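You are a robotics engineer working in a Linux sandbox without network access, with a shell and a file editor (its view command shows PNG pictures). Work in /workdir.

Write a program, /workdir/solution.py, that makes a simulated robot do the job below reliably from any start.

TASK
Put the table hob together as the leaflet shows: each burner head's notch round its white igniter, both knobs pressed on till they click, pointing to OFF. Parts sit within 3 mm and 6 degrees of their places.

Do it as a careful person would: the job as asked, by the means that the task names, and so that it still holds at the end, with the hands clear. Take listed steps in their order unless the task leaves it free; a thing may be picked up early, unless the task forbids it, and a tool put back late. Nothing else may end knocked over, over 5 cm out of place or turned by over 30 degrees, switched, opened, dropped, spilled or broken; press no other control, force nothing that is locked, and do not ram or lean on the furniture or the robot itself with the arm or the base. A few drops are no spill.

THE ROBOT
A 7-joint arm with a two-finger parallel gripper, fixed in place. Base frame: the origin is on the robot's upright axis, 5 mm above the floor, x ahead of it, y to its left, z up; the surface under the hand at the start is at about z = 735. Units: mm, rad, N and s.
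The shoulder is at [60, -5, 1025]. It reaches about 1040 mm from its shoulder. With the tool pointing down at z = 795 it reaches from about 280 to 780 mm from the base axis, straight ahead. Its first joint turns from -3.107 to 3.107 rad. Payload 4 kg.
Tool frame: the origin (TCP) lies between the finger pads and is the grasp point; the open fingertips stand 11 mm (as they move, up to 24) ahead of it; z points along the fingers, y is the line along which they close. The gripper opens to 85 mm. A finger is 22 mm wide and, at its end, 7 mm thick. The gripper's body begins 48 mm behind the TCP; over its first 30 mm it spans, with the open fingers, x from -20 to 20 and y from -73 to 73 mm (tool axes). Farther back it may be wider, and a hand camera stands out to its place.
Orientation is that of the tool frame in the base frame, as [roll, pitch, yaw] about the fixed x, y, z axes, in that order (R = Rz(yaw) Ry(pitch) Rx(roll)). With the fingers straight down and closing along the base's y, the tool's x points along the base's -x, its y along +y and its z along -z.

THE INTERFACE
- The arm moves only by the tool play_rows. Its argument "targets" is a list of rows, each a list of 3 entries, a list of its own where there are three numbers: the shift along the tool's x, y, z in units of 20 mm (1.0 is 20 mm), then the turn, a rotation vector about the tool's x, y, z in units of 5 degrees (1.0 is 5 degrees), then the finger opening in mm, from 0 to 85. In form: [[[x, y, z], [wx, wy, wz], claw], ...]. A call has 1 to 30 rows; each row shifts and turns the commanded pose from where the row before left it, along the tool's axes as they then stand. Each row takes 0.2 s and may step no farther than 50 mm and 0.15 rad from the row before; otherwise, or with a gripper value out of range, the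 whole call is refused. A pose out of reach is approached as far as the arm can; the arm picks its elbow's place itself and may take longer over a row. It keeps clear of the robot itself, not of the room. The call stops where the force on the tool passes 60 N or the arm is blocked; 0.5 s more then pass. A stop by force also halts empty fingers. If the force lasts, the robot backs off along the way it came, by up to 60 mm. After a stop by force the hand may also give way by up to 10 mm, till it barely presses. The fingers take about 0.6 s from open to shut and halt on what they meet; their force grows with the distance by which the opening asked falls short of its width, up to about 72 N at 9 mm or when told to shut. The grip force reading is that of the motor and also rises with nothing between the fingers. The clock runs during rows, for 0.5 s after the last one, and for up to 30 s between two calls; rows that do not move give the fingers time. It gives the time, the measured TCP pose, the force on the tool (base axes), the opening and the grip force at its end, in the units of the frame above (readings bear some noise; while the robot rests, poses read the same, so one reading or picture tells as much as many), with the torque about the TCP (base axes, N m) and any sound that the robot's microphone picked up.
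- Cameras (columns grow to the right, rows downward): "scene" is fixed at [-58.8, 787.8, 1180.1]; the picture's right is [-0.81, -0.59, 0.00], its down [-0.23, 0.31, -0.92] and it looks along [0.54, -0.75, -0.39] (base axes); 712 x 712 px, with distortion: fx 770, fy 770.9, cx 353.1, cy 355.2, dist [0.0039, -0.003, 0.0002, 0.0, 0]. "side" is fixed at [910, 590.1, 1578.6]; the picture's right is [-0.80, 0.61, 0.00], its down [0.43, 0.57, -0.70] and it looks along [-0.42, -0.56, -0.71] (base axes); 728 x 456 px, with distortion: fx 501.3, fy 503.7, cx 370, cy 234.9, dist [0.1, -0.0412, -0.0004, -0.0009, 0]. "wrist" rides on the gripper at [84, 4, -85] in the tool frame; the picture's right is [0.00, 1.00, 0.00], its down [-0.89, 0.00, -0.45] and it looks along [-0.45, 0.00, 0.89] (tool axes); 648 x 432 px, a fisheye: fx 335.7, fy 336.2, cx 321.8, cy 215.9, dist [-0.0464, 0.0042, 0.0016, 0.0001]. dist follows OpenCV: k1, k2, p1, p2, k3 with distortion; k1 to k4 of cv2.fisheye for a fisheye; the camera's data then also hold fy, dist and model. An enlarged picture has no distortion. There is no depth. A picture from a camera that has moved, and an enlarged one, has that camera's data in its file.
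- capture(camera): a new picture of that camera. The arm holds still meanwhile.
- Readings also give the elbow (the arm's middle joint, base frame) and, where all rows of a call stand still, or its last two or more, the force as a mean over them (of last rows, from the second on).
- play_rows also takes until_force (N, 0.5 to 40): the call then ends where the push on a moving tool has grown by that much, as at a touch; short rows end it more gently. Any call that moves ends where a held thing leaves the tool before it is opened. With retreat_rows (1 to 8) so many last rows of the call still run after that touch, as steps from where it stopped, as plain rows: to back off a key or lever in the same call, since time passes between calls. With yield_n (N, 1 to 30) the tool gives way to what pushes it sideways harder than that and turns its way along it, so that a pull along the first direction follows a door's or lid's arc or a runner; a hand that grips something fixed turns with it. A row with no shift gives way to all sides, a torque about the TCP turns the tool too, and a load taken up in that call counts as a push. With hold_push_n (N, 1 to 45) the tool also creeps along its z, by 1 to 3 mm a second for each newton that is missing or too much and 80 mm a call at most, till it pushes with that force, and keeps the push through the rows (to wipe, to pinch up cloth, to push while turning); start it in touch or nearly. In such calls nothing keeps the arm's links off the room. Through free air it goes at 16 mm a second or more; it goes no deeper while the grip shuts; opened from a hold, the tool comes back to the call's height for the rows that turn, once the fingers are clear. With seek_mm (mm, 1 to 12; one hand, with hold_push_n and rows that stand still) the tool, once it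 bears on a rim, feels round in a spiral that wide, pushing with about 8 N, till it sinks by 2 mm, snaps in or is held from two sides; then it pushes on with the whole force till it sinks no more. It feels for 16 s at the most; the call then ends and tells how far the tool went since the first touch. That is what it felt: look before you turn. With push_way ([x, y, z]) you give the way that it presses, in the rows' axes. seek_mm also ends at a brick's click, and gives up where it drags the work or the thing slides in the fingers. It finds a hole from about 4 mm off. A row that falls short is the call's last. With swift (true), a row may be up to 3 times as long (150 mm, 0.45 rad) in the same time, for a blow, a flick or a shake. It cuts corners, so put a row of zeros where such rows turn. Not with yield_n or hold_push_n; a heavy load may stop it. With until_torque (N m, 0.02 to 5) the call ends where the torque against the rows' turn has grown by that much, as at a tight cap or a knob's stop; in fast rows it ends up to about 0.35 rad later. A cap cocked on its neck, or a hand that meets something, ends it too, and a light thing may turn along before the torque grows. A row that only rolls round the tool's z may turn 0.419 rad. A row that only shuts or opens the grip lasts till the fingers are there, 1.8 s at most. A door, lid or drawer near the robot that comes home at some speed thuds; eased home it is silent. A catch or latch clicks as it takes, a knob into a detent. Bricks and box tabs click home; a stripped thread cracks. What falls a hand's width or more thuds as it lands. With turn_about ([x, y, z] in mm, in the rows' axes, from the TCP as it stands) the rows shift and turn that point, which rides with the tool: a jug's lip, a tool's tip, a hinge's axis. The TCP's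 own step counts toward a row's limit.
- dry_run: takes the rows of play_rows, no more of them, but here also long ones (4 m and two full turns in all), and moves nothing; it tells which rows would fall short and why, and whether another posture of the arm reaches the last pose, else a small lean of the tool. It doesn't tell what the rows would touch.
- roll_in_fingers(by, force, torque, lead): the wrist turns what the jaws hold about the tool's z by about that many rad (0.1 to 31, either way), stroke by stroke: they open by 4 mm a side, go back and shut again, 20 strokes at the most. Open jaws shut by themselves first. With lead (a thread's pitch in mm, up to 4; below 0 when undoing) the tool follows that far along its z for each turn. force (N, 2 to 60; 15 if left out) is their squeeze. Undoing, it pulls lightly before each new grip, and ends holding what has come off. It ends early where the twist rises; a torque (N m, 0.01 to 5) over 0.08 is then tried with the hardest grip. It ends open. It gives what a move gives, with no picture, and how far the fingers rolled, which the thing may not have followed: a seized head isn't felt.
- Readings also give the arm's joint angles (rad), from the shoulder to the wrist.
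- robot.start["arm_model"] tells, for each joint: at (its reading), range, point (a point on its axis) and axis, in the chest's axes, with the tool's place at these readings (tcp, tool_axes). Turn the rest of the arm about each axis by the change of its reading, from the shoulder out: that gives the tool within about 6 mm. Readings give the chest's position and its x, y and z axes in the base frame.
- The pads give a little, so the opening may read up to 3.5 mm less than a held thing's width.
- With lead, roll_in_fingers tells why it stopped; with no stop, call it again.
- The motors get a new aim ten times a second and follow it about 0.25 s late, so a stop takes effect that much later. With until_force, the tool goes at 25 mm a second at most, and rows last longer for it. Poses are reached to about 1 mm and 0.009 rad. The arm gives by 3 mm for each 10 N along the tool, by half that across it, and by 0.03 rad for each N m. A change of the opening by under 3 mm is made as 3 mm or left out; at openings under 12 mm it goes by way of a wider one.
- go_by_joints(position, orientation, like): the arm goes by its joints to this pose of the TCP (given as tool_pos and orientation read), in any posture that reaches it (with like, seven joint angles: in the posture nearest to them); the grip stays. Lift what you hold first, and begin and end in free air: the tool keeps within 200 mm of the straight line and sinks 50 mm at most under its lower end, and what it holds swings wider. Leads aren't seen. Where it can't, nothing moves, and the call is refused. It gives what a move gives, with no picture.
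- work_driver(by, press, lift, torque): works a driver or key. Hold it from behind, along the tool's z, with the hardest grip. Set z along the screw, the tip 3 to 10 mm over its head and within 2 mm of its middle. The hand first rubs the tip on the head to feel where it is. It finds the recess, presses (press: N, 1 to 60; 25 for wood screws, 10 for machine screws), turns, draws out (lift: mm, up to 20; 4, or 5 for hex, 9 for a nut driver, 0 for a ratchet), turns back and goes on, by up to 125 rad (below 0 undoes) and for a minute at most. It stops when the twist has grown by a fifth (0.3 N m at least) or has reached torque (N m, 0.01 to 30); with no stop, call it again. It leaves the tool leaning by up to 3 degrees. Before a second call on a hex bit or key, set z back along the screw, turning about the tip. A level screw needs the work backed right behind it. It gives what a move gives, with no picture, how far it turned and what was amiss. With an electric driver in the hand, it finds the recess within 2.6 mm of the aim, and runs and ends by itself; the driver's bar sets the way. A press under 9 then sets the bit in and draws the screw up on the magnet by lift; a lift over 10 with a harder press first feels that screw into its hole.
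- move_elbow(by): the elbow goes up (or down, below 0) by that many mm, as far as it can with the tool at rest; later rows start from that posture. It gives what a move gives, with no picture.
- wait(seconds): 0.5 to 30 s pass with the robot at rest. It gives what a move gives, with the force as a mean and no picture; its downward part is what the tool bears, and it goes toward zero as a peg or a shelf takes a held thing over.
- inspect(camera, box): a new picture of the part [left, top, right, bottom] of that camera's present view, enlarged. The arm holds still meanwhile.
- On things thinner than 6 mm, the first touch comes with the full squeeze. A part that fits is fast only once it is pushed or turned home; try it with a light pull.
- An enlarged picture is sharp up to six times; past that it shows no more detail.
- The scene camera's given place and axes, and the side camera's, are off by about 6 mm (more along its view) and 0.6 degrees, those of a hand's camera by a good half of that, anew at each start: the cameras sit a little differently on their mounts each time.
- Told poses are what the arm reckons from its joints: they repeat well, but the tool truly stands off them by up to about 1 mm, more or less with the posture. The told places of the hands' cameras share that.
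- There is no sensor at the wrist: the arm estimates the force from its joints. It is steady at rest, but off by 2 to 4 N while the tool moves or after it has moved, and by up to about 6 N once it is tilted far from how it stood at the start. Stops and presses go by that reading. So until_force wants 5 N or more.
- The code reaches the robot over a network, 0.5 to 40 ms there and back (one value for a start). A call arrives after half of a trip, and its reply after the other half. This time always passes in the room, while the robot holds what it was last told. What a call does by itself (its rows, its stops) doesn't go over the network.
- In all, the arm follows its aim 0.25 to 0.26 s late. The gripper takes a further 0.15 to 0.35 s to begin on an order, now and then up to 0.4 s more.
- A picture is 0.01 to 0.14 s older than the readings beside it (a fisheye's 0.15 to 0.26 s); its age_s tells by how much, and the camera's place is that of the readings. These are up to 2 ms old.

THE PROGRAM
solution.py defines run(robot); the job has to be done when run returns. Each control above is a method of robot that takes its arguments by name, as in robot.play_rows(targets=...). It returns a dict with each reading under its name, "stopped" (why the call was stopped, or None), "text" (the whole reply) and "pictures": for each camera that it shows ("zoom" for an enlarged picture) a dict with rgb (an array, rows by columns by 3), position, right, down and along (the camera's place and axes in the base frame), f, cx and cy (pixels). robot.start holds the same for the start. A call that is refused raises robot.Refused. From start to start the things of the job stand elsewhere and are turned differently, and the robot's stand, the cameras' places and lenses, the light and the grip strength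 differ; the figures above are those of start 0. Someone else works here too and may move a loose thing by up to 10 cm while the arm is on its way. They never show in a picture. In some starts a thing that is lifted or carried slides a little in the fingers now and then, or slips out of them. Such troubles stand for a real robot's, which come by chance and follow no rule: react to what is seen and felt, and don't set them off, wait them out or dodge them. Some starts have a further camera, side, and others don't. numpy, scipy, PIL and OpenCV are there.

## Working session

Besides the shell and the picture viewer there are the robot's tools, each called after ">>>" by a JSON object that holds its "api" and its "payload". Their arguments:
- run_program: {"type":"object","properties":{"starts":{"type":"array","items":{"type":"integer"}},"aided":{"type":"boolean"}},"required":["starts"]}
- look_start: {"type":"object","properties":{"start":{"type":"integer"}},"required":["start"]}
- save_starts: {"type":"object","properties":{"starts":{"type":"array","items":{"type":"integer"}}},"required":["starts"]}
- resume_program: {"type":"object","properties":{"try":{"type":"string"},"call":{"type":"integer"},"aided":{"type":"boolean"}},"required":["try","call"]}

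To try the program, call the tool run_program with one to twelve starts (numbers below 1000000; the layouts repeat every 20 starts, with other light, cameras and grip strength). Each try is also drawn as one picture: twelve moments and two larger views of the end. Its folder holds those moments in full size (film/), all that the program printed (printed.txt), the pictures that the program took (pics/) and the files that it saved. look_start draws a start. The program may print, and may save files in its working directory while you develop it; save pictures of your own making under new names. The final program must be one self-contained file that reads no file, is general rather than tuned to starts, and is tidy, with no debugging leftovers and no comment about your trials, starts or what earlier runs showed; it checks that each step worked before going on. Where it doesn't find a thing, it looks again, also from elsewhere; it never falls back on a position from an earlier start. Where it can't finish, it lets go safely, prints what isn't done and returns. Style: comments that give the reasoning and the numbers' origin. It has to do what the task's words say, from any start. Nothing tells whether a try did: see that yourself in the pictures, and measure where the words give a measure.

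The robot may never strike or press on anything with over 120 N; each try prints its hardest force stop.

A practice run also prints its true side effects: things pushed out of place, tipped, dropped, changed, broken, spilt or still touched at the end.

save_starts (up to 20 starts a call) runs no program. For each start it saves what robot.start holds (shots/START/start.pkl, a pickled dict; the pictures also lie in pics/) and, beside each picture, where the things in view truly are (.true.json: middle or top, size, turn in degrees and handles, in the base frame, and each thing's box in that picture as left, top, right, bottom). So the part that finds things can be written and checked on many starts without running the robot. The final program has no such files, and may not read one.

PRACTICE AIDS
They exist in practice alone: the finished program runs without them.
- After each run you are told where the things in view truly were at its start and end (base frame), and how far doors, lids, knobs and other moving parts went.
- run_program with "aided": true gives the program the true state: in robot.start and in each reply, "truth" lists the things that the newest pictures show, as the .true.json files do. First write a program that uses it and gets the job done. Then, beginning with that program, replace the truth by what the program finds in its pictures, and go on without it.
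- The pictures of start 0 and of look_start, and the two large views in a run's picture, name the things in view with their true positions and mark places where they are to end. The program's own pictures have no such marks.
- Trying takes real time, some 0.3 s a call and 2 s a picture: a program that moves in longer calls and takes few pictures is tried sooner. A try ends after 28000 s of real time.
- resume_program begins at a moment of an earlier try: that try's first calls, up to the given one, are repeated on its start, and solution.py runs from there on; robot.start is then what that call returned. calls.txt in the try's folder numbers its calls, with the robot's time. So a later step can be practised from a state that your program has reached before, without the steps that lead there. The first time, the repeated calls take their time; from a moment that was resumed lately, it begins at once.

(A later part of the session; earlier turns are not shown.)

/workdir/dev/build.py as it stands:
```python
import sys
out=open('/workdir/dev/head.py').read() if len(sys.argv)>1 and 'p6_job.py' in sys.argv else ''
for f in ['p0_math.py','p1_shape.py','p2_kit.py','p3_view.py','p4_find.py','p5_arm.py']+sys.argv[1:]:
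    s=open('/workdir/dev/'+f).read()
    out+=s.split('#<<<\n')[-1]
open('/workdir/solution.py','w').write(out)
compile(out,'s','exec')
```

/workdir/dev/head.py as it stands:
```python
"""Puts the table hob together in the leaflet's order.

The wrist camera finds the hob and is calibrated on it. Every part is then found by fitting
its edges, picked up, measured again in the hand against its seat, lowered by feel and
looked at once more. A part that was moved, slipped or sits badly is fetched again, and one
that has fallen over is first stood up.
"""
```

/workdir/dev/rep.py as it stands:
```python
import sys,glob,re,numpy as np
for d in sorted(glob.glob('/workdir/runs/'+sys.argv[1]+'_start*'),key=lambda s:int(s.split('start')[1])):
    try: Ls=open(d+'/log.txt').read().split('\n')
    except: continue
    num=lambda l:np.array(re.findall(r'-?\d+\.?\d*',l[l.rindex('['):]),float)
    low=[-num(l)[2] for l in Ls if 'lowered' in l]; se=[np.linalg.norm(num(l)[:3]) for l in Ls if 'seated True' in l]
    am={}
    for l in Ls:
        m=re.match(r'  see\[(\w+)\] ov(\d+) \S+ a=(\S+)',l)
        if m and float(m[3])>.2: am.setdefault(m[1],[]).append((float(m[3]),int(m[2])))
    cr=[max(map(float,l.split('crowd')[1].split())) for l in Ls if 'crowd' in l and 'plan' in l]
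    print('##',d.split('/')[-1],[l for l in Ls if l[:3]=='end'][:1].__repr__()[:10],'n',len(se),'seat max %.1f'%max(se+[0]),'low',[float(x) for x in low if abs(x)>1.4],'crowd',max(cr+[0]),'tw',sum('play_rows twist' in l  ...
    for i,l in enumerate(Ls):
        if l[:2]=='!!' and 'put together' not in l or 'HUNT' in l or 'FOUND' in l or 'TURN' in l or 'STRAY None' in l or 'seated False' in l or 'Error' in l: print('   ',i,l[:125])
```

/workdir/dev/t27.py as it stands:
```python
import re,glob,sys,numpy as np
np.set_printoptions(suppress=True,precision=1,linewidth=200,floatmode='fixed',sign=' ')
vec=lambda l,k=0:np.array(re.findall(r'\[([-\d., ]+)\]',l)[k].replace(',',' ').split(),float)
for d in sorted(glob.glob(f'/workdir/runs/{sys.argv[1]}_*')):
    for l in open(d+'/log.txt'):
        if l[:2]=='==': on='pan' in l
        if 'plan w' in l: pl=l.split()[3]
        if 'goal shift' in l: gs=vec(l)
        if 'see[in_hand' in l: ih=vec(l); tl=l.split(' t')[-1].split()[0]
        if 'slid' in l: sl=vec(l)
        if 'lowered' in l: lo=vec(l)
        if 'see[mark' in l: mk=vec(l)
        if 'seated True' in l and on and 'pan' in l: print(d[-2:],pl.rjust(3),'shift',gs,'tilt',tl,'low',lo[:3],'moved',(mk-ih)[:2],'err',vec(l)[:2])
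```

>>> {"api": "run_program", "payload": {"starts": [53,54,58,64,67,70,79,66]}}

```text
start 53: the program ran to its end; ended at 914 s after 571 calls; force stops 0; side effects: none; picture: runs/019_start53/film.png
truly, at the start (base frame, mm): table hob middle [437.0, 136.0, 777.0], turned -57.0 degrees; drip dish middle [208.0, 454.0, 751.0], turned -104.0 degrees; large burner head middle [455.0, 429.0, 757.0], turned 70.0 degrees; large burner cap middle [344.0, 377.0, 749.0], turned 55.0 degrees; pan support middle [357.0, 596.0, 770.0], turned 5.0 degrees; drip dish middle [534.0, -276.0, 751.0], turned -39.0 degrees; small burner head middle [709.0, 24.0, 749.0], turned 128.0 degrees; small burner cap middle [533.0, -109.0, 749.0], turned -100.0 degrees; pan support middle [691.0, -188.0, 772.0], turned -154.0 degrees; hob knob middle [208.0, 307.0, 753.0], turned -32.0 degrees; hob knob middle [431.0, -142.0, 748.0], turned 163.0 degrees; parts board middle [315.0, 448.0, 740.0], turned -61.0 degrees
truly, at the end (base frame, mm): table hob middle [437.0, 136.0, 777.0], turned -57.0 degrees; drip dish middle [404.0, 220.0, 802.0], turned -162.0 degrees; large burner head middle [404.0, 220.0, 816.0], turned -57.0 degrees; large burner cap middle [404.0, 221.0, 828.0], turned -2.0 degrees; pan support middle [404.0, 221.0, 823.0], turned 33.0 degrees; drip dish middle [500.0, 71.0, 802.0], turned -5.0 degrees; small burner head middle [500.0, 71.0, 816.0], turned -57.0 degrees; small burner cap middle [500.0, 71.0, 828.0], turned -112.0 degrees; pan support middle [501.0, 71.0, 823.0], turned -147.0 degrees; hob knob middle [336.0, 119.0, 810.0], turned -58.0 degrees; hob knob middle [380.0, 51.0, 810.0], turned -58.0 degrees
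The hob is put together.

start 54: the program ran to its end; ended at 908 s after 554 calls; force stops 0; side effects: none; picture: runs/019_start54/film.png
truly, at the start (base frame, mm): table hob middle [477.0, 187.0, 778.0], turned -56.0 degrees; drip dish middle [188.0, 399.0, 752.0], turned 79.0 degrees; large burner head middle [407.0, 420.0, 758.0], turned -109.0 degrees; large burner cap middle [310.0, 377.0, 751.0], turned -138.0 degrees; pan support middle [368.0, 636.0, 771.0], turned 82.0 degrees; drip dish middle [616.0, -277.0, 752.0], turned 99.0 degrees; small burner head middle [702.0, 44.0, 758.0], turned 166.0 degrees; small burner cap middle [561.0, -127.0, 751.0], turned -137.0 degrees; pan support middle [801.0, -103.0, 774.0], turned -151.0 degrees; hob knob middle [243.0, 563.0, 758.0], turned 114.0 degrees; hob knob middle [481.0, -147.0, 758.0], turned 25.0 degrees; parts board middle [646.0, -114.0, 741.0], turned -59.0 degrees
truly, at the end (base frame, mm): table hob middle [477.0, 187.0, 778.0], turned -56.0 degrees; drip dish middle [443.0, 271.0, 803.0], turned 24.0 degrees; large burner head middle [443.0, 271.0, 817.0], turned -56.0 degrees; large burner cap middle [443.0, 270.0, 829.0], turned -103.0 degrees; pan support middle [445.0, 271.0, 824.0], turned 124.0 degrees; drip dish middle [543.0, 124.0, 803.0], turned 134.0 degrees; small burner head middle [542.0, 123.0, 817.0], turned -57.0 degrees; small burner cap middle [542.0, 124.0, 829.0], turned -103.0 degrees; pan support middle [543.0, 124.0, 824.0], turned -146.0 degrees; hob knob middle [422.0, 101.0, 811.0], turned -56.0 degrees; hob knob middle [377.0, 168.0, 811.0], turned -56.0 degrees
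The hob is put together.

start 58: the program ran to its end; ended at 988 s after 593 calls; force stops 0; side effects: none; picture: runs/019_start58/film.png
truly, at the start (base frame, mm): table hob middle [488.0, 90.0, 770.0], turned -95.0 degrees; drip dish middle [332.0, 584.0, 744.0], turned 158.0 degrees; large burner head middle [654.0, 347.0, 744.0], turned -1.0 degrees; large burner cap middle [403.0, 372.0, 744.0], turned -33.0 degrees; pan support middle [602.0, 517.0, 764.0], turned 150.0 degrees; drip dish middle [357.0, -380.0, 746.0], turned 115.0 degrees; small burner head middle [690.0, -179.0, 744.0], turned -178.0 degrees; small burner cap middle [443.0, -171.0, 744.0], turned -74.0 degrees; pan support middle [643.0, -334.0, 763.0], turned 25.0 degrees; hob knob middle [284.0, 283.0, 744.0], turned 129.0 degrees; hob knob middle [531.0, -158.0, 751.0], turned 33.0 degrees; parts board middle [444.0, 434.0, 735.0], turned -101.0 degrees; table hob leaflet middle [746.0, 94.0, 858.0], turned -83.0 degrees
truly, at the end (base frame, mm): table hob middle [488.0, 90.0, 770.0], turned -95.0 degrees; drip dish middle [512.0, 172.0, 794.0], turned 153.0 degrees; large burner head middle [512.0, 172.0, 807.0], turned -95.0 degrees; large burner cap middle [512.0, 172.0, 819.0], turned -128.0 degrees; pan support middle [512.0, 172.0, 814.0], turned 85.0 degrees; drip dish middle [498.0, 5.0, 794.0], turned 155.0 degrees; small burner head middle [499.0, 5.0, 807.0], turned -95.0 degrees; small burner cap middle [499.0, 6.0, 819.0], turned 11.0 degrees; pan support middle [498.0, 5.0, 814.0], turned 85.0 degrees; hob knob middle [397.0, 59.0, 802.0], turned -95.0 degrees; hob knob middle [404.0, 135.0, 802.0], turned -95.0 degrees; table hob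 leaflet middle [746.0, 94.0, 858.0], turned -83.0 degrees
The hob is put together.

start 64: the program ran to its end; ended at 942 s after 586 calls; force stops 0; side effects: none; picture: runs/019_start64/film.png
truly, at the start (base frame, mm): table hob middle [496.0, 302.0, 784.0], turned -47.0 degrees; drip dish middle [117.0, 499.0, 757.0], turned 30.0 degrees; large burner head middle [378.0, 612.0, 763.0], turned -147.0 degrees; large burner cap middle [301.0, 511.0, 756.0], turned 137.0 degrees; pan support middle [197.0, 693.0, 779.0], turned 45.0 degrees; drip dish middle [741.0, -38.0, 757.0], turned 148.0 degrees; small burner head middle [755.0, 133.0, 763.0], turned -93.0 degrees; small burner cap middle [557.0, 9.0, 756.0], turned -71.0 degrees; pan support middle [905.0, 84.0, 778.0], turned 44.0 degrees; hob knob middle [191.0, 417.0, 763.0], turned -10.0 degrees; hob knob middle [565.0, 66.0, 763.0], turned 157.0 degrees; parts board middle [732.0, 46.0, 746.0], turned -52.0 degrees
truly, at the end (base frame, mm): table hob middle [496.0, 302.0, 784.0], turned -47.0 degrees; drip dish middle [447.0, 380.0, 809.0], turned -16.0 degrees; large burner head middle [448.0, 380.0, 823.0], turned -47.0 degrees; large burner cap middle [448.0, 380.0, 836.0], turned 136.0 degrees; pan support middle [447.0, 379.0, 831.0], turned -47.0 degrees; drip dish middle [572.0, 249.0, 809.0], turned 148.0 degrees; small burner head middle [572.0, 248.0, 823.0], turned -47.0 degrees; small burner cap middle [572.0, 248.0, 836.0], turned -164.0 degrees; pan support middle [572.0, 248.0, 831.0], turned 133.0 degrees; hob knob middle [398.0, 266.0, 818.0], turned -47.0 degrees; hob knob middle [455.0, 206.0, 818.0], turned -47.0 degrees
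The hob is put together.

start 67: the program ran to its end; ended at 932 s after 573 calls; force stops 0; side effects: none; picture: runs/019_start67/film.png
truly, at the start (base frame, mm): table hob middle [442.0, 319.0, 789.0], turned -40.0 degrees; drip dish middle [32.0, 544.0, 764.0], turned 97.0 degrees; large burner head middle [322.0, 608.0, 770.0], turned -103.0 degrees; large burner cap middle [288.0, 509.0, 763.0], turned -131.0 degrees; pan support middle [213.0, 655.0, 785.0], turned 164.0 degrees; drip dish middle [697.0, -55.0, 765.0], turned -179.0 degrees; small burner head middle [697.0, 257.0, 770.0], turned 19.0 degrees; small burner cap middle [529.0, 29.0, 763.0], turned 109.0 degrees; pan support middle [850.0, 123.0, 783.0], turned 112.0 degrees; hob knob middle [170.0, 434.0, 770.0], turned -62.0 degrees; hob knob middle [785.0, 37.0, 770.0], turned 84.0 degrees; parts board middle [685.0, 86.0, 754.0], turned -38.0 degrees
truly, at the end (base frame, mm): table hob middle [442.0, 319.0, 789.0], turned -40.0 degrees; drip dish middle [388.0, 387.0, 813.0], turned 101.0 degrees; large burner head middle [388.0, 387.0, 826.0], turned -39.0 degrees; large burner cap middle [389.0, 386.0, 838.0], turned 99.0 degrees; pan support middle [388.0, 387.0, 833.0], turned 50.0 degrees; drip dish middle [519.0, 279.0, 813.0], turned -174.0 degrees; small burner head middle [519.0, 278.0, 826.0], turned -40.0 degrees; small burner cap middle [519.0, 278.0, 838.0], turned -155.0 degrees; pan support middle [519.0, 279.0, 833.0], turned -130.0 degrees; hob knob middle [356.0, 275.0, 821.0], turned -39.0 degrees; hob knob middle [415.0, 226.0, 821.0], turned -40.0 degrees
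The hob is put together.

start 70: the program ran to its end; ended at 883 s after 537 calls; force stops 0; side effects: none; picture: runs/019_start70/film.png
truly, at the start (base frame, mm): table hob middle [538.0, 225.0, 778.0], turned -63.0 degrees; drip dish middle [234.0, 580.0, 754.0], turned 96.0 degrees; large burner head middle [466.0, 463.0, 759.0], turned 18.0 degrees; large burner cap middle [366.0, 446.0, 752.0], turned 22.0 degrees; pan support middle [462.0, 679.0, 771.0], turned 47.0 degrees; drip dish middle [588.0, -220.0, 754.0], turned 130.0 degrees; small burner head middle [753.0, 78.0, 759.0], turned -141.0 degrees; small burner cap middle [522.0, -73.0, 752.0], turned 155.0 degrees; pan support middle [788.0, -64.0, 774.0], turned 100.0 degrees; hob knob middle [287.0, 435.0, 759.0], turned -36.0 degrees; hob knob middle [585.0, -16.0, 759.0], turned 20.0 degrees; parts board middle [687.0, -77.0, 742.0], turned -60.0 degrees
truly, at the end (base frame, mm): table hob middle [538.0, 225.0, 778.0], turned -63.0 degrees; drip dish middle [514.0, 308.0, 802.0], turned 79.0 degrees; large burner head middle [514.0, 309.0, 815.0], turned -62.0 degrees; large burner cap middle [514.0, 309.0, 827.0], turned 50.0 degrees; pan support middle [514.0, 309.0, 822.0], turned 27.0 degrees; drip dish middle [593.0, 157.0, 802.0], turned 158.0 degrees; small burner head middle [593.0, 158.0, 815.0], turned -63.0 degrees; small burner cap middle [593.0, 157.0, 827.0], turned -179.0 degrees; pan support middle [593.0, 158.0, 822.0], turned 118.0 degrees; hob knob middle [440.0, 218.0, 810.0], turned -63.0 degrees; hob knob middle [476.0, 149.0, 810.0], turned -63.0 degrees
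The hob is put together.

start 79: the program ran to its end; ended at 920 s after 573 calls; force stops 0; side effects: none; picture: runs/019_start79/film.png
truly, at the start (base frame, mm): table hob middle [423.0, -231.0, 786.0], turned -100.0 degrees; drip dish middle [399.0, 165.0, 761.0], turned -121.0 degrees; large burner head middle [589.0, 17.0, 766.0], turned -63.0 degrees; large burner cap middle [477.0, 53.0, 759.0], turned 68.0 degrees; pan support middle [564.0, 128.0, 782.0], turned -51.0 degrees; drip dish middle [297.0, -673.0, 761.0], turned 49.0 degrees; small burner head middle [556.0, -499.0, 766.0], turned 117.0 degrees; small burner cap middle [361.0, -514.0, 759.0], turned 125.0 degrees; pan support middle [550.0, -679.0, 780.0], turned -71.0 degrees; hob knob middle [352.0, 80.0, 766.0], turned 35.0 degrees; hob knob middle [275.0, -532.0, 766.0], turned -91.0 degrees; parts board middle [411.0, -597.0, 749.0], turned -92.0 degrees
truly, at the end (base frame, mm): table hob middle [423.0, -231.0, 786.0], turned -100.0 degrees; drip dish middle [457.0, -147.0, 811.0], turned -177.0 degrees; large burner head middle [456.0, -147.0, 825.0], turned -100.0 degrees; large burner cap middle [456.0, -147.0, 838.0], turned 58.0 degrees; pan support middle [458.0, -147.0, 832.0], turned 170.0 degrees; drip dish middle [425.0, -322.0, 811.0], turned 38.0 degrees; small burner head middle [425.0, -322.0, 825.0], turned -101.0 degrees; small burner cap middle [425.0, -322.0, 838.0], turned 70.0 degrees; pan support middle [423.0, -321.0, 832.0], turned -10.0 degrees; hob knob middle [338.0, -175.0, 819.0], turned -100.0 degrees; hob knob middle [324.0, -254.0, 819.0], turned -101.0 degrees
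small burner head: the part is no longer where it was
The hob is put together.

start 66: the program ran to its end; ended at 872 s after 533 calls; force stops 0; side effects: none; picture: runs/019_start66/film.png
truly, at the start (base frame, mm): table hob middle [522.0, -24.0, 785.0], turned -105.0 degrees; drip dish middle [489.0, 349.0, 762.0], turned 70.0 degrees; large burner head middle [688.0, 220.0, 767.0], turned 158.0 degrees; large burner cap middle [554.0, 236.0, 760.0], turned 4.0 degrees; pan support middle [628.0, 367.0, 782.0], turned -143.0 degrees; drip dish middle [386.0, -395.0, 762.0], turned -52.0 degrees; small burner head middle [600.0, -332.0, 767.0], turned 147.0 degrees; small burner cap middle [532.0, -295.0, 760.0], turned -164.0 degrees; pan support middle [646.0, -490.0, 779.0], turned 75.0 degrees; hob knob middle [412.0, 255.0, 767.0], turned -139.0 degrees; hob knob middle [397.0, -291.0, 767.0], turned 159.0 degrees; parts board middle [557.0, 319.0, 751.0], turned -90.0 degrees
truly, at the end (base frame, mm): table hob middle [522.0, -24.0, 785.0], turned -105.0 degrees; drip dish middle [561.0, 51.0, 809.0], turned 55.0 degrees; large burner head middle [560.0, 51.0, 821.0], turned -105.0 degrees; large burner cap middle [560.0, 51.0, 833.0], turned -56.0 degrees; pan support middle [561.0, 50.0, 828.0], turned 165.0 degrees; drip dish middle [517.0, -108.0, 809.0], turned -23.0 degrees; small burner head middle [517.0, -107.0, 821.0], turned -105.0 degrees; small burner cap middle [517.0, -107.0, 833.0], turned -179.0 degrees; pan support middle [518.0, -109.0, 828.0], turned 165.0 degrees; hob knob middle [448.0, 35.0, 816.0], turned -105.0 degrees; hob knob middle [429.0, -37.0, 816.0], turned -105.0 degrees
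The hob is put together.
```

```bash
cd /workdir/dev; ls -la; python3 rep.py 019 | head -150
```

```text
total 408
drwxr-xr-x 3 agent agent  4096 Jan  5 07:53 .
drwxr-xr-x 7 agent agent  4096 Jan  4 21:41 ..
drwxr-xr-x 2 agent agent  4096 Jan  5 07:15 bak17
-rw-r--r-- 1 agent agent  3715 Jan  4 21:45 base.py
-rw-r--r-- 1 agent agent   344 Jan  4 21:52 build.py
-rw-r--r-- 1 agent agent  1292 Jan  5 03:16 capt.py
-rw-r--r-- 1 agent agent  2352 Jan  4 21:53 collect.py
-rw-r--r-- 1 agent agent   830 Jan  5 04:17 drop.py
-rw-r--r-- 1 agent agent  1292 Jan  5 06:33 e1.py
-rw-r--r-- 1 agent agent  2334 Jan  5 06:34 e2.py
-rw-r--r-- 1 agent agent   761 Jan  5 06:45 e3.py
-rw-r--r-- 1 agent agent  2213 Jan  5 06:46 e4.py
-rw-r--r-- 1 agent agent  1169 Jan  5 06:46 e5.py
-rw-r--r-- 1 agent agent  1289 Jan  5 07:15 e6.py
-rw-r--r-- 1 agent agent  3077 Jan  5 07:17 e7.py
-rw-r--r-- 1 agent agent  6150 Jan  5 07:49 e8.py
-rw-r--r-- 1 agent agent  2319 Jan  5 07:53 e9.py
-rw-r--r-- 1 agent agent   239 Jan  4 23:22 ed.py
-rw-r--r-- 1 agent agent  1081 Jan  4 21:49 g1.py
-rw-r--r-- 1 agent agent  1800 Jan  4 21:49 g2.py
-rw-r--r-- 1 agent agent  2672 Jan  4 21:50 g3.py
-rw-r--r-- 1 agent agent  1877 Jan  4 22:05 g4.py
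-rw-r--r-- 1 agent agent  1425 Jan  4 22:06 g5.py
-rw-r--r-- 1 agent agent   975 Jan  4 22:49 g6.py
-rw-r--r-- 1 agent agent  1193 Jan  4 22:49 g7.py
-rw-r--r-- 1 agent agent  1868 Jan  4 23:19 g8.py
-rw-r--r-- 1 agent agent  3264 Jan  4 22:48 geo.py
-rw-r--r-- 1 agent agent   371 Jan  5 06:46 head.py
-rw-r--r-- 1 agent agent  6474 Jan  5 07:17 log.py
-rw-r--r-- 1 agent agent   314 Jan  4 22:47 ov.py
-rw-r--r-- 1 agent agent  2006 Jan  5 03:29 p0_math.py
-rw-r--r-- 1 agent agent 10254 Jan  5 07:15 p1_shape.py
-rw-r--r-- 1 agent agent  7110 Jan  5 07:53 p2_kit.py
-rw-r--r-- 1 agent agent  8435 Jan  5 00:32 p3_view.py
-rw-r--r-- 1 agent agent  8187 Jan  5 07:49 p4_find.py
-rw-r--r-- 1 agent agent  7758 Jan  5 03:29 p5_arm.py
-rw-r--r-- 1 agent agent 26471 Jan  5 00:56 p6_bak1.txt
-rw-r--r-- 1 agent agent 36799 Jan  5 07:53 p6_job.py
-rw-r--r-- 1 agent agent 20146 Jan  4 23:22 p6_old.txt
-rw-r--r-- 1 agent agent  1216 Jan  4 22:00 probe.py
-rw-r--r-- 1 agent agent  1188 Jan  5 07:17 rep.py
-rw-r--r-- 1 agent agent   937 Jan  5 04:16 seat.py
-rw-r--r-- 1 agent agent   805 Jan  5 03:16 slips.py
-rw-r--r-- 1 agent agent   994 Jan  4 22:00 t1.py
-rw-r--r-- 1 agent agent  1585 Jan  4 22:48 t10.py
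-rw-r--r-- 1 agent agent  2213 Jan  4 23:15 t11.py
-rw-r--r-- 1 agent agent   656 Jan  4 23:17 t12.py
-rw-r--r-- 1 agent agent  1051 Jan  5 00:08 t13.py
-rw-r--r-- 1 agent agent   323 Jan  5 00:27 t14.py
-rw-r--r-- 1 agent agent  2070 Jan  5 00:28 t15.py
-rw-r--r-- 1 agent agent  1036 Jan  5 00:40 t16.py
-rw-r--r-- 1 agent agent   671 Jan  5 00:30 t17.py
-rw-r--r-- 1 agent agent  1257 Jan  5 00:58 t18.py
-rw-r--r-- 1 agent agent   632 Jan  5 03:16 t19.py
-rw-r--r-- 1 agent agent   653 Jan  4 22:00 t2.py
-rw-r--r-- 1 agent agent   287 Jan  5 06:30 t20.py
-rw-r--r-- 1 agent agent   800 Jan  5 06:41 t21.py
-rw-r--r-- 1 agent agent  1003 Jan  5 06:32 t22.py
-rw-r--r-- 1 agent agent  1626 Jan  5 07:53 t23.py
-rw-r--r-- 1 agent agent   206 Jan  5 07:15 t24.py
-rw-r--r-- 1 agent agent  2228 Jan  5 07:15 t25.py
-rw-r--r-- 1 agent agent   743 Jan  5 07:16 t26.py
-rw-r--r-- 1 agent agent   761 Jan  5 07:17 t27.py
-rw-r--r-- 1 agent agent   908 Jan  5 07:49 t28.py
-rw-r--r-- 1 agent agent   449 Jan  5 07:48 t29.py
-rw-r--r-- 1 agent agent   695 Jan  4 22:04 t3.py
-rw-r--r-- 1 agent agent  1425 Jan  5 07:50 t30.py
-rw-r--r-- 1 agent agent  1184 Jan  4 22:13 t4.py
-rw-r--r-- 1 agent agent   507 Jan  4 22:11 t5.py
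-rw-r--r-- 1 agent agent   971 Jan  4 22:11 t6.py
-rw-r--r-- 1 agent agent  1434 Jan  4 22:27 t7.py
-rw-r--r-- 1 agent agent   388 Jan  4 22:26 t8.py
-rw-r--r-- 1 agent agent   675 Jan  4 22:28 t9.py
-rw-r--r-- 1 agent agent  1397 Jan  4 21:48 tri.py
## 019_start53 ['end 1110 n 14 seat max 1.1 low [1.8] crowd 5.9 tw 8 meas 0.24@1 loca 0.49@4 appr 0.54@58 in_h 0.61@78 foll 0.58@51 mark 0.58@108
## 019_start54 ['end 1095 n 14 seat max 1.6 low [2.7, 2.0] crowd 5.3 tw 0 loca 0.4@90 appr 0.63@71 in_h 0.65@76 foll 0.31@100 mark 0.56@105
## 019_start58 ['end 1138 n 14 seat max 1.2 low [2.1, 1.9] crowd 7.9 tw 6 loca 0.62@71 appr 0.63@72 in_h 0.66@65 foll 0.37@113 mark 0.59@105
## 019_start64 ['end 1173 n 14 seat max 1.1 low [11.1, 1.5, 12.3] crowd 5.1 tw 0 loca 0.46@12 appr 0.67@63 in_h 0.68@68 foll 0.62@111 mark 0.59@109
## 019_start66 ['end 1099 n 14 seat max 1.2 low [1.6, 10.7] crowd 5.9 tw 2 loca 0.36@40 appr 0.61@61 in_h 0.73@64 foll 0.35@111 mark 0.59@103
## 019_start67 ['end 1121 n 14 seat max 1.3 low [1.7] crowd 5.7 tw 4 loca 0.32@10 appr 0.63@62 in_h 0.68@77 foll 0.6@36 mark 0.54@105
## 019_start70 ['end 1092 n 14 seat max 1.0 low [1.6, 1.8] crowd 5.6 tw 0 loca 0.8@31 appr 0.6@70 in_h 0.64@24 foll 0.24@108 mark 0.55@103
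## 019_start79 ['end 1100 n 14 seat max 2.2 low [2.0, 1.7] crowd 5.3 tw 0 loca 0.79@45 appr 0.58@2 in_h 0.67@59 foll 0.6@78 mark 0.58@107
    113 !! small burner head: the part is no longer where it was
```

```bash
cd /workdir/dev; python3 t27.py 019 | head -60; wc -l p*.py head.py
```

```text
53  11 shift [ 0.0 -0.0] tilt 0.4 low [ 0.3  0.4  0.4] moved [ 0.3  0.0] err [-0.6  0.4]
53   6 shift [-0.1 -0.2] tilt 0.2 low [-0.1 -0.3  0.4] moved [ 0.7  0.1] err [ 1.0  0.5]
54  11 shift [-0.0  0.3] tilt 0.2 low [ 0.0  0.5  0.1] moved [ 1.7  0.5] err [ 0.2  1.5]
54  11 shift [ 0.2  0.1] tilt 0.0 low [-0.0  0.1  0.5] moved [-0.2 -0.5] err [ 0.2  0.4]
58  17 shift [-0.1  0.0] tilt 0.3 low [-0.7  0.1  0.3] moved [-1.3 -0.1] err [-0.1 -0.5]
58  11 shift [-0.4 -0.3] tilt 0.1 low [-0.6  0.2  0.1] moved [ 0.5  0.6] err [ 0.5 -0.0]
64  11 shift [-0.3 -0.2] tilt 0.3 low [-0.2  0.3  0.1] moved [-0.4 -0.5] err [ 0.2 -0.9]
64  29 shift [ 0.2  0.1] tilt 0.3 low [ 0.1 -0.1 -0.1] moved [ 0.6 -0.1] err [ 0.6  0.4]
66  11 shift [ 0.2  0.0] tilt 0.1 low [-0.4  0.7  0.3] moved [ 0.4 -0.7] err [ 0.6  0.7]
66  17 shift [-0.3 -0.1] tilt 0.1 low [ 0.2  0.6  0.6] moved [ 1.0 -0.2] err [ 0.5  0.4]
67  11 shift [-0.1  0.5] tilt 0.3 low [-0.4 -0.2 -0.0] moved [-0.5  0.6] err [-0.8  0.2]
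67  23 shift [ 0.2  0.4] tilt 0.1 low [ 0.5  0.1  0.4] moved [ 0.0  0.3] err [-0.4  0.9]
70  23 shift [-0.1 -0.4] tilt 0.2 low [-0.0 -0.1  0.3] moved [ 0.4  0.4] err [-0.0  0.3]
70  11 shift [ 0.1 -0.2] tilt 0.2 low [-0.2 -0.0  0.4] moved [-0.1  0.7] err [ 0.1  0.3]
79  11 shift [ 0.3 -0.1] tilt 0.3 low [ 0.4 -0.4  0.4] moved [ 1.0 -0.1] err [-0.2  1.3]
79  29 shift [-0.1 -0.1] tilt 0.3 low [-0.2 -0.9 -0.7] moved [-2.0 -0.2] err [ 0.3 -2.1]
   79 p0_math.py
  236 p1_shape.py
  151 p2_kit.py
  182 p3_view.py
  149 p4_find.py
  167 p5_arm.py
  723 p6_job.py
   20 probe.py
    7 head.py
 1714 total
```

```bash
cd /workdir/dev; python3 build.py p6_job.py; wc /workdir/solution.py; sed -n 1,480p /workdir/solution.py
```

```text
 1682 10306 80759 /workdir/solution.py
"""Puts the table hob together in the leaflet's order.

The wrist camera finds the hob and is calibrated on it. Every part is then found by fitting
its edges, picked up, measured again in the hand against its seat, lowered by feel and
looked at once more. A part that was moved, slipped or sits badly is fetched again, and one
that has fallen over is first stood up.
"""
from collections import namedtuple
from contextlib import contextmanager, suppress
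from functools import lru_cache
from itertools import product

import cv2
import numpy as np
from numpy.linalg import inv, norm
from scipy.linalg import block_diag
from scipy.spatial import ConvexHull
from scipy.spatial.transform import Rotation

UP = np.array([0.0, 0.0, 1.0])


class Trouble(Exception):
    """A step did not work; the message says what was seen or felt."""


# ---------------------------------------------------------------------------
# Poses are 4 x 4 matrices; lengths are in mm and angles in rad.
# ---------------------------------------------------------------------------

def pose(place=(0, 0, 0), turn=(0, 0, 0)):
    T = np.eye(4)
    T[:3, :3] = cv2.Rodrigues(np.array(turn, float))[0]
    T[:3, 3] = place
    return T


def spin(yaw, place=(0, 0, 0)):
    return pose(place, (0, 0, yaw))


def apply(T, points):
    return np.asarray(points, float) @ T[:3, :3].T + T[:3, 3]


def raised(T, by):
    return pose(UP * by) @ T


def backed_off(T, by):
    """A tool pose drawn back as steeply as the plane between its pads allows."""
    return pose(by * unit(UP - T[2, 1] * T[:3, 1])) @ T


def turn_of(T):
    return Rotation.from_matrix(T[:3, :3]).as_rotvec()


def yaw_of(T):
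    return np.arctan2(T[1, 0], T[0, 0])


def tilt_of(T):
    return np.arccos(np.clip(T[2, 2], -1, 1))


def apart(A, B):
    """How far two poses differ, a turn counting at 40 mm from the origin."""
    return max(norm(A[:3, 3] - B[:3, 3]), 40 * norm(turn_of(inv(A) @ B)))


def wrap(angle, period=2 * np.pi):
    return (angle + period / 2) % period - period / 2


def unit(v):
    return v / np.maximum(norm(v, axis=-1, keepdims=True), 1e-9)


def dot(a, b):
    return np.sum(a * b, axis=-1)


def hand_down(yaw, pitch=0.0, place=(0, 0, 0)):
    """Fingers down, camera side toward yaw; pitch swings the fingers that way."""
    return spin(yaw, place) @ pose(turn=(np.pi, 0, 0)) @ pose(turn=(0, pitch, 0))


# ---------------------------------------------------------------------------
# Shapes: the edges that a thing shows and the solids with which it hides others
# ---------------------------------------------------------------------------

class Shape:
    """Edge samples (place, tangent, the two faces' normals, rounding) and solids."""

    def __init__(self, step, period=0.0, black=False):
        self.step = step    # spacing of the samples
        self.period = period    # the turn after which it looks the same; 0 if it is round
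        self.black = black      # darker than whatever lies behind it
        self.edges = np.zeros((0, 13))
        self.tubes = []     # (x, y, inner radius, outer radius, bottom, top)
        self.boxes = []     # (pose of the middle, half sizes)
        self.rings = []     # (radius, height) of the round edges

    @property
    def radius(self):
        return max(r for r, _ in self.rings)

    @property
    def height(self):
        return max([z for _, z in self.rings] + [T[2, 3] + half[2] for T, half in self.boxes])

    @property
    def tumbles(self):
        """Whether it is small enough to turn over in a fall, and for the hand to span it."""
        return self.radius < 40

    def count(self, length):
        return max(2, int(length / self.step))

    def add(self, places, tangent, face_a, face_b, rounding):
        columns = np.broadcast_arrays(places, tangent, face_a, face_b)
        rows = np.column_stack([*columns, np.full(len(places), rounding)])
        self.edges = np.vstack([self.edges, rows])

    def line(self, a, b, face_a=UP, face_b=UP, rounding=0.0):
        a, b = np.array(a, float), np.array(b, float)
        n = self.count(norm(b - a))
        self.add(a + np.outer((np.arange(n) + 0.5) / n, b - a), unit(b - a), face_a, face_b, rounding)

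    def outline(self, corners, face=UP):
        for a, b in zip(corners, corners[1:]):
            self.line(a, b, face, face)

    def bore(self, radius):
        """The mouth of a hole in the underside."""
        turns = np.linspace(0, 2 * np.pi, max(9, self.count(np.pi * radius)))
        self.outline([apply(spin(turn), (radius, 0, 0)) for turn in turns], -UP)

    def box(self, low, high, rounding=0.0, at=np.eye(4)):
        half = (np.array(high) - low) / 2
        T = at @ pose(low + half)
        self.boxes.append((T, half))
        axes, core = T[:3, :3].T, half - rounding
        for i, j, k in ((0, 1, 2), (1, 2, 0), (2, 0, 1)):
            for a, b in ((1, 1), (1, -1), (-1, 1), (-1, -1)):
                middle = T[:3, 3] + a * core[j] * axes[j] + b * core[k] * axes[k]
                self.line(middle - core[i] * axes[i], middle + core[i] * axes[i],
                          a * axes[j], b * axes[k], rounding)

    def lathe(self, profile, x=0.0, y=0.0):
        """A turned body; the profile (r, z[, rounding]) runs out, up and in again."""
        rz = np.array([p[:2] for p in profile], float)
        faces = unit(np.diff(rz, axis=0)[:, ::-1] * [1, -1])
        self.rings.extend(rz[1:-1])
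        for corner, a, b in zip(profile[1:-1], faces, faces[1:]):
            rounding = corner[2] if len(corner) > 2 else 0.0
            r, z = corner[:2] - rounding * (a + b) / (1 + a @ b)
            t = np.linspace(0, 2 * np.pi, max(12, self.count(2 * np.pi * r)), endpoint=False)
            out = np.column_stack([np.cos(t), np.sin(t), 0 * t])
            self.add(out * r + [x, y, z], np.cross(UP, out),
                     a[0] * out + a[1] * UP, b[0] * out + b[1] * UP, rounding)
        walls = [(a, b) for a, b in zip(rz, rz[1:]) if a[1] != b[1]]
        for a, b in walls:
            if a[0] == b[0] and b[1] > a[1]:
                # A cylinder's sides are four upright edges, rounded by its whole radius.
                for quarter in range(4):
                    axes = spin(quarter * np.pi / 2 + 0.1)[:3, :3].T
                    self.line((x, y, a[1]), (x, y, b[1]), axes[0], axes[1], a[0])
        levels = np.unique(rz[:, 1])
        for bottom, top in zip(levels, levels[1:]):
            z = (bottom + top) / 2
            radii = sorted(a[0] + (b[0] - a[0]) * (z - a[1]) / (b[1] - a[1])
                           for a, b in walls if (a[1] - z) * (b[1] - z) < 0)
            self.tubes.append((x, y, radii[0] if len(radii) > 1 else -9.0, radii[-1], bottom, top))

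    def hides(self, points, eye, grow):
        """Which points' lines of sight pass through the solids, grown by a margin."""
        sight = eye - points + 1e-6
        hidden = np.zeros(len(points), bool)
        for T, half in self.boxes:
            p, d = (points - T[:3, 3]) @ T[:3, :3], sight @ T[:3, :3]
            a, b = (-half - grow - p) / d, (half + grow - p) / d
            enter, leave = np.minimum(a, b).max(1), np.maximum(a, b).min(1)
            hidden |= np.maximum(enter, 0) < np.minimum(leave, 1)
        flat = dot(sight[:, :2], sight[:, :2])
        for x, y, inner, outer, bottom, top in self.tubes:
            if top - bottom + 2 * grow <= 0:
                continue
            ends = (np.array([[bottom - grow], [top + grow]]) - points[:, 2]) / sight[:, 2]
            enter, leave = np.maximum(ends.min(0), 0), np.minimum(ends.max(0), 1)
            p = points[:, :2] - (x, y)
            along = dot(p, sight[:, :2])
            t = np.array([np.clip(-along / flat, enter, leave), enter, leave])
            r = np.sqrt(np.abs(dot(p, p) + 2 * along * t + flat * t * t))
            hidden |= (enter < leave) & (r[0] < outer + grow) & (r.max(0) > inner - grow)
        return hidden

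    def seen_from(self, eye):
        """The outlines and sharp creases that face the eye: places, outward ways, is outline."""
        place, tangent, a, b, rounding = np.split(self.edges, [3, 6, 9, 12], axis=1)
        sight = unit(eye - place)
        sees_a, sees_b = dot(a, sight) > 0, dot(b, sight) > 0
        shown = (sees_a != sees_b) | (sees_a & (rounding[:, 0] == 0))
        out = unit(np.cross(tangent, sight))
        out[dot(out, a + b) < 0] *= -1
        place = place + rounding * out
        # The solids have sharp corners, which stand 0.42 radii proud of a rounded edge.
        proud = place + 0.42 * np.minimum(rounding, 4) * out
        shown[shown] = ~self.hides(proud[shown], eye, -0.35)
        return place[shown], out[shown], (sees_a != sees_b)[shown]

    def distance(self, points):
        """From each point to the nearest solid."""
        gaps = [norm(np.maximum(np.abs((points - T[:3, 3]) @ T[:3, :3]) - half, 0), axis=1)
                for T, half in self.boxes]
        for x, y, inner, outer, bottom, top in self.tubes:
            r, z = norm(points[:, :2] - (x, y), axis=1), points[:, 2]
            gaps.append(np.hypot(r - np.clip(r, inner, outer), z - np.clip(z, bottom, top)))
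        return np.min(gaps, axis=0)


class Thing:
    """A shape at a pose, enlarged by a scale."""

    def __init__(self, shape, T, scale=1.0):
        self.shape, self.T, self.scale = shape, T, scale

    @property
    def place(self):
        return self.T[:3, 3]

    @property
    def radius(self):
        return self.shape.radius * self.scale

    @property
    def middle(self):
        return self.to_base(UP * self.shape.height / 2)

    @property
    def points(self):
        return self.to_base(self.shape.edges[:, :3])

    def to_base(self, points):
        return apply(self.T, np.asarray(points, float) * self.scale)

    def to_own(self, points):
        return (points - self.place) @ self.T[:3, :3] / self.scale

    def at(self, T):
        return Thing(self.shape, T, self.scale)

    def changed(self, by):
        """Shifted (0:3) and turned (3:6) in its own axes, and enlarged (6)."""
        return Thing(self.shape, self.T @ pose(by[:3], by[3:6]), self.scale * (1 + by[6]))

    def hides(self, points, eye, grow):
        return self.shape.hides(self.to_own(points), self.to_own(eye), grow)

    def distance(self, points):
        return self.shape.distance(self.to_own(points)) * self.scale


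class Assembly:
    """Things that hang together and are fitted as one shape; their poses are in its frame."""

    black = False

    def __init__(self, members):
        self.members = members

    def seen_from(self, eye):
        samples = []
        for member in self.members:
            own, out, outline = member.shape.seen_from(member.to_own(eye))
            place, shown = member.to_base(own), np.ones(len(own), bool)
            for other in self.members:
                if other is not member:
                    shown &= ~other.hides(place, eye, -0.35)
            samples.append((place[shown], out[shown] @ member.T[:3, :3].T, outline[shown]))
        return [np.concatenate(column) for column in zip(*samples)]


def fingertip(width):
    """How far the tips stand ahead of the TCP: 11 mm open, 24 mm shut, on 57.5 mm links."""
    return np.sqrt(57.5 ** 2 - (width / 2 - 5.5) ** 2) - 33.0


@lru_cache(maxsize=None)
def hand_shape(width):
    """Pads, fingers, links and palm of the gripper, in the tool frame."""
    shape, y, tip = Shape(7.0), width / 2, fingertip(width)
    link = pose((0, 12.7, -76.6), (-np.arcsin((y - 5.5) / 57.5), 0, 0))
    for side in (np.eye(4), spin(np.pi)):
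        shape.box((-11, y, tip - 37.3), (11, y + 7, tip), at=side)
        shape.box((-8, y + 6, tip - 40), (8, y + 13, tip - 6), at=side)
        shape.box((-14, y + 1, tip - 50), (14, y + 30, tip - 31), at=side)
        shape.box((-20, -6, 0), (20, 30, 57.5), at=side @ link)
    shape.box((-38, -62, -140), (38, 62, -68))
    return shape


def pads_sweep(width, gap):
    """Points that the pads pass as each closes a gap on a part, but for the last 1.5 mm."""
    ways = width / 2 + np.arange(1.5, gap, 1.5)
    return np.array(list(product((-11, 0, 11), (*ways, *-ways), fingertip(width) - np.arange(0, 21, 5))))


def open_pads():
    """The open pads' sharp edges: their tips are rounded off, and their backs are covered."""
    shape = Shape(1.0)
    for side in (np.eye(4), spin(np.pi)):
        shape.box((-11, 42.55, -26.3), (11, 49.05, 11), at=side)
    x, y, z = shape.edges[:, :3].T
    shape.edges = shape.edges[(z < 6) & ((x > 10.9) | (np.abs(y) < 42.6))]
    return shape


OPEN_PADS = open_pads()


# ---------------------------------------------------------------------------
# The kit. Sizes are measured from close-up pictures and hold for a hob that is
# 360 mm long; the kit's actual scale is measured on the hob.
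# The hob's frame lies on its top between the burners, x to the right and y to
# the back. A part's frame lies in its underside, its notch or mark toward y.
# ---------------------------------------------------------------------------

HOB_HEIGHT = 58.0
HOB_MIDDLE = (0, -40, 0)    # of its burners and spindles
BURNER_X = 88.0
SPINDLE_X, SPINDLE_Y = 40.0, -111.0
BOARD = 8.0     # thickness of the boards on which most parts lie


def hob_shape(with_body):
    shape = Shape(2.5)
    for side, igniter in ((-1, 25.2), (1, 19.2)):
        x = side * BURNER_X
        shape.lathe([(0, 0), (31, 0), (31, 6), (29, 8), (9, 8), (9, 21.2), (7.2, 23), (0, 23)], x)
        shape.lathe([(0, 8), (2.45, 8), (2.45, 21.7, 0.8), (0, 21.7)], x, igniter)
        shape.lathe([(0, 0), (7.9, 0), (7.9, 3, 0.6), (3, 3), (3, 15), (2, 16), (0, 16)],
                    side * SPINDLE_X, SPINDLE_Y)
    if with_body:
        shape.step = 8.0
        shape.box((-179, -137.5, -50), (179, 82, 0), 5.0)
    return shape


def dish_shape():
    shape = Shape(3.5)
    shape.lathe([(31.9, 0), (62, 1.9), (62, 14.3), (59.4, 14.3), (59.1, 4.1), (31.9, 2.2), (31.9, 0)])
    return shape


def head_shape(radius):
    shape = Shape(2.0, 2 * np.pi)
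    shape.lathe([(9.5, 0), (radius + 0.7, 0), (radius + 0.7, 12), (radius, 12.7), (radius, 19.5),
                 (13.9, 19.5), (13.9, 24.5), (12.4, 26), (9.5, 26), (9.5, 0)])
    x, y = shape.edges[:, :2].T
    shape.edges = shape.edges[(np.abs(x) > 4.75) | (y < radius - 6)]
    shape.bore(10.2)
    shape.step = 0.7    # densely, since the notch alone tells the head's turn
    notch = [(-4.75, radius - 0.5), (-4.75, radius - 6), (4.75, radius - 6), (4.75, radius - 0.5)]
    shape.outline([(*corner, 19.5) for corner in notch])
    shape.outline([(*corner, 0) for corner in notch], -UP)
    shape.step = 1.5
    for side in (-1, 1):
        shape.line((side * 4.75, radius + 0.25, 0), (side * 4.75, radius + 0.25, 12), (0, 1, 0), (0, 1, 0))
    return shape


def cap_shape(radius):
    shape = Shape(1.5, black=True)
    shape.lathe([(0, 0), (radius, 0), (radius, 8.7), (0, 11.5)])
    shape.bore(15.1)
    return shape


def support_shape():
    shape = Shape(3.5, np.pi / 2, black=True)
    shape.lathe([(64.2, 0), (71.2, 0), (71.2, 11, 0.1), (64.2, 11, 0.1), (64.2, 0), (71.2, 0)])
    for quarter in range(4):
        diagonal = spin((quarter + 0.5) * np.pi / 2)
        shape.box((24.2, -3.7, 45.5), (71.5, 3.7, 57), 1.5, diagonal)
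        shape.box((64.4, -3.7, 11), (71.5, 3.7, 47), 1.5, diagonal)
    return shape


def knob_shape():
    shape = Shape(1.5, 2 * np.pi, black=True)
    shape.lathe([(0, 0), (17, 0), (17, 14, 0.6), (0, 14)])
    shape.bore(3.7)
    shape.box((-5.9, -16.5, 10), (5.9, 16.5, 24.9), 3.4)
    shape.step = 0.7    # densely, since the white mark alone tells the ridge's ends apart
    mark = [(x, y, 24.9) for x, y in ((-1.6, 0.8), (1.6, 0.8), (1.6, 14.3), (-1.6, 14.3))]
    shape.outline(mark + mark[:1])
    return shape


HOB = hob_shape(True)
FITTINGS = hob_shape(False)     # for fine fits: the body's rounded edges show too vaguely
DISH, SUPPORT, KNOB = dish_shape(), support_shape(), knob_shape()
LARGE_HEAD, SMALL_HEAD = head_shape(27.5), head_shape(21.5)
LARGE_CAP, SMALL_CAP = cap_shape(29.0), cap_shape(23.0)

# entry: how far over its seat a part first meets its guide.
# guide: the seat of the part that centres it, if the hob itself doesn't.
Seat = namedtuple("Seat", "name shape place entry guide")


def leaflet_steps():
    """The seats in the leaflet's order: dishes, heads, caps, pan supports, knobs."""
    sides = []
    for side, way, size, head, cap in (("left", -1, "large", LARGE_HEAD, LARGE_CAP),
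                                       ("right", 1, "small", SMALL_HEAD, SMALL_CAP)):
        x = way * BURNER_X
        dish = Seat(f"{side} drip dish", DISH, (x, 0, 0), 23, None)
        head = Seat(f"{size} burner head", head, (x, 0, 8), 15, None)
        sides.append([dish, head, Seat(f"{size} burner cap", cap, (x, 0, 27.5), 6.5, head),
                      Seat(f"{side} pan support", SUPPORT, (x, 0, 0), 14, dish),
                      Seat(f"{side} knob", KNOB, (way * SPINDLE_X, SPINDLE_Y, 3), 13, None)])
    return [seat for pair in zip(*sides) for seat in pair]


SEATS = leaflet_steps()

# tips: where the fingertips' middle goes; yaw: the hand's camera side; cost: against its use.
Grip = namedtuple("Grip", "tips yaw width cost")


def grips_of(shape):
    """The ways to take a part, in its own frame."""
    quarter = np.pi / 2
    all_round = np.arange(24) * np.pi / 12
    if shape is DISH:       # wider than the hand opens, so by its wall
        return [Grip(apply(spin(yaw), (60.5, 0, 5)), yaw + side, 5, 0)
                for yaw in all_round for side in (-quarter, quarter)]
    if shape is SUPPORT:    # by an arm's inner end, near the centre of weight and over the cap
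        return [Grip(apply(spin(yaw), (37, 0, 42)), yaw + side, 7.4, cost)
                for yaw in all_round[3::6] for side, cost in ((np.pi, 0), (0, 1))]
    if shape is KNOB:       # best by its ridge: that squares it, and the tips bear on its body
        return ([Grip(UP * 15, yaw, 12, 0) for yaw in (-quarter, quarter)]
                + [Grip(UP * 6, yaw, 34, 5) for yaw in all_round])
    if shape in (LARGE_CAP, SMALL_CAP):     # only 6 mm of rim hold, so the tips press on the ground
        return [Grip(UP * -1.2, yaw, 2 * shape.radius, 0) for yaw in all_round]
    # A head: no finger may cover the notch, and the camera should see it. The high grip holds
    # less well, but clears the wall of a dish in which the head has come to lie.
    return [Grip(UP * z, yaw, 2 * shape.radius, cost + 0.5 - 0.5 * np.sin(yaw))
            for yaw in all_round if abs(np.sin(yaw)) > 0.7 for z, cost in ((4, 0), (10, 12))]


PITCHES = np.arange(-0.7, 1.21, 0.1)    # beyond these, the camera or the palm touches the table


def takes_of(part):
    """Tool poses and grip widths for a part that has fallen over."""
    axis, across, thick = part.T[:3, 2], 2 * part.radius, part.shape.height * part.scale
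    facing = np.arctan2(axis[1], axis[0])
    pivot = part.to_base(0.3 * part.shape.height * UP)      # about the middle of its round side
    for twelfth, pitch, roll, aside in product(range(12), PITCHES, (0, -0.3, 0.3, -0.6, 0.6), (0, -6, 6)):
        T = pose(pivot, roll * axis) @ hand_down(facing + twelfth * np.pi / 6, pitch)
        if abs(T[:3, 1] @ axis) < 0.15:
            yield T @ pose((aside, 0, 5 - fingertip(across))), across
    # Held by its faces it can't be turned up, but it can be fetched out of a corner.
    on_edge = spin(facing, part.middle) @ pose(turn=(0, tilt_of(part.T) - np.pi / 2, 0))
    for yaw, pitch in product((-np.pi / 2, np.pi / 2), PITCHES):
        yield on_edge @ hand_down(yaw, pitch) @ pose(-UP * fingertip(thick)), thick


# ---------------------------------------------------------------------------
# Pictures, and fitting shapes to their edges
# ---------------------------------------------------------------------------

def camera_pose(picture):
    T = pose(picture["position"])
    axes = np.array([picture["right"], picture["down"], picture["along"]]).T
    T[:3, :3] = Rotation.from_matrix(axes).as_matrix()
    return T
```

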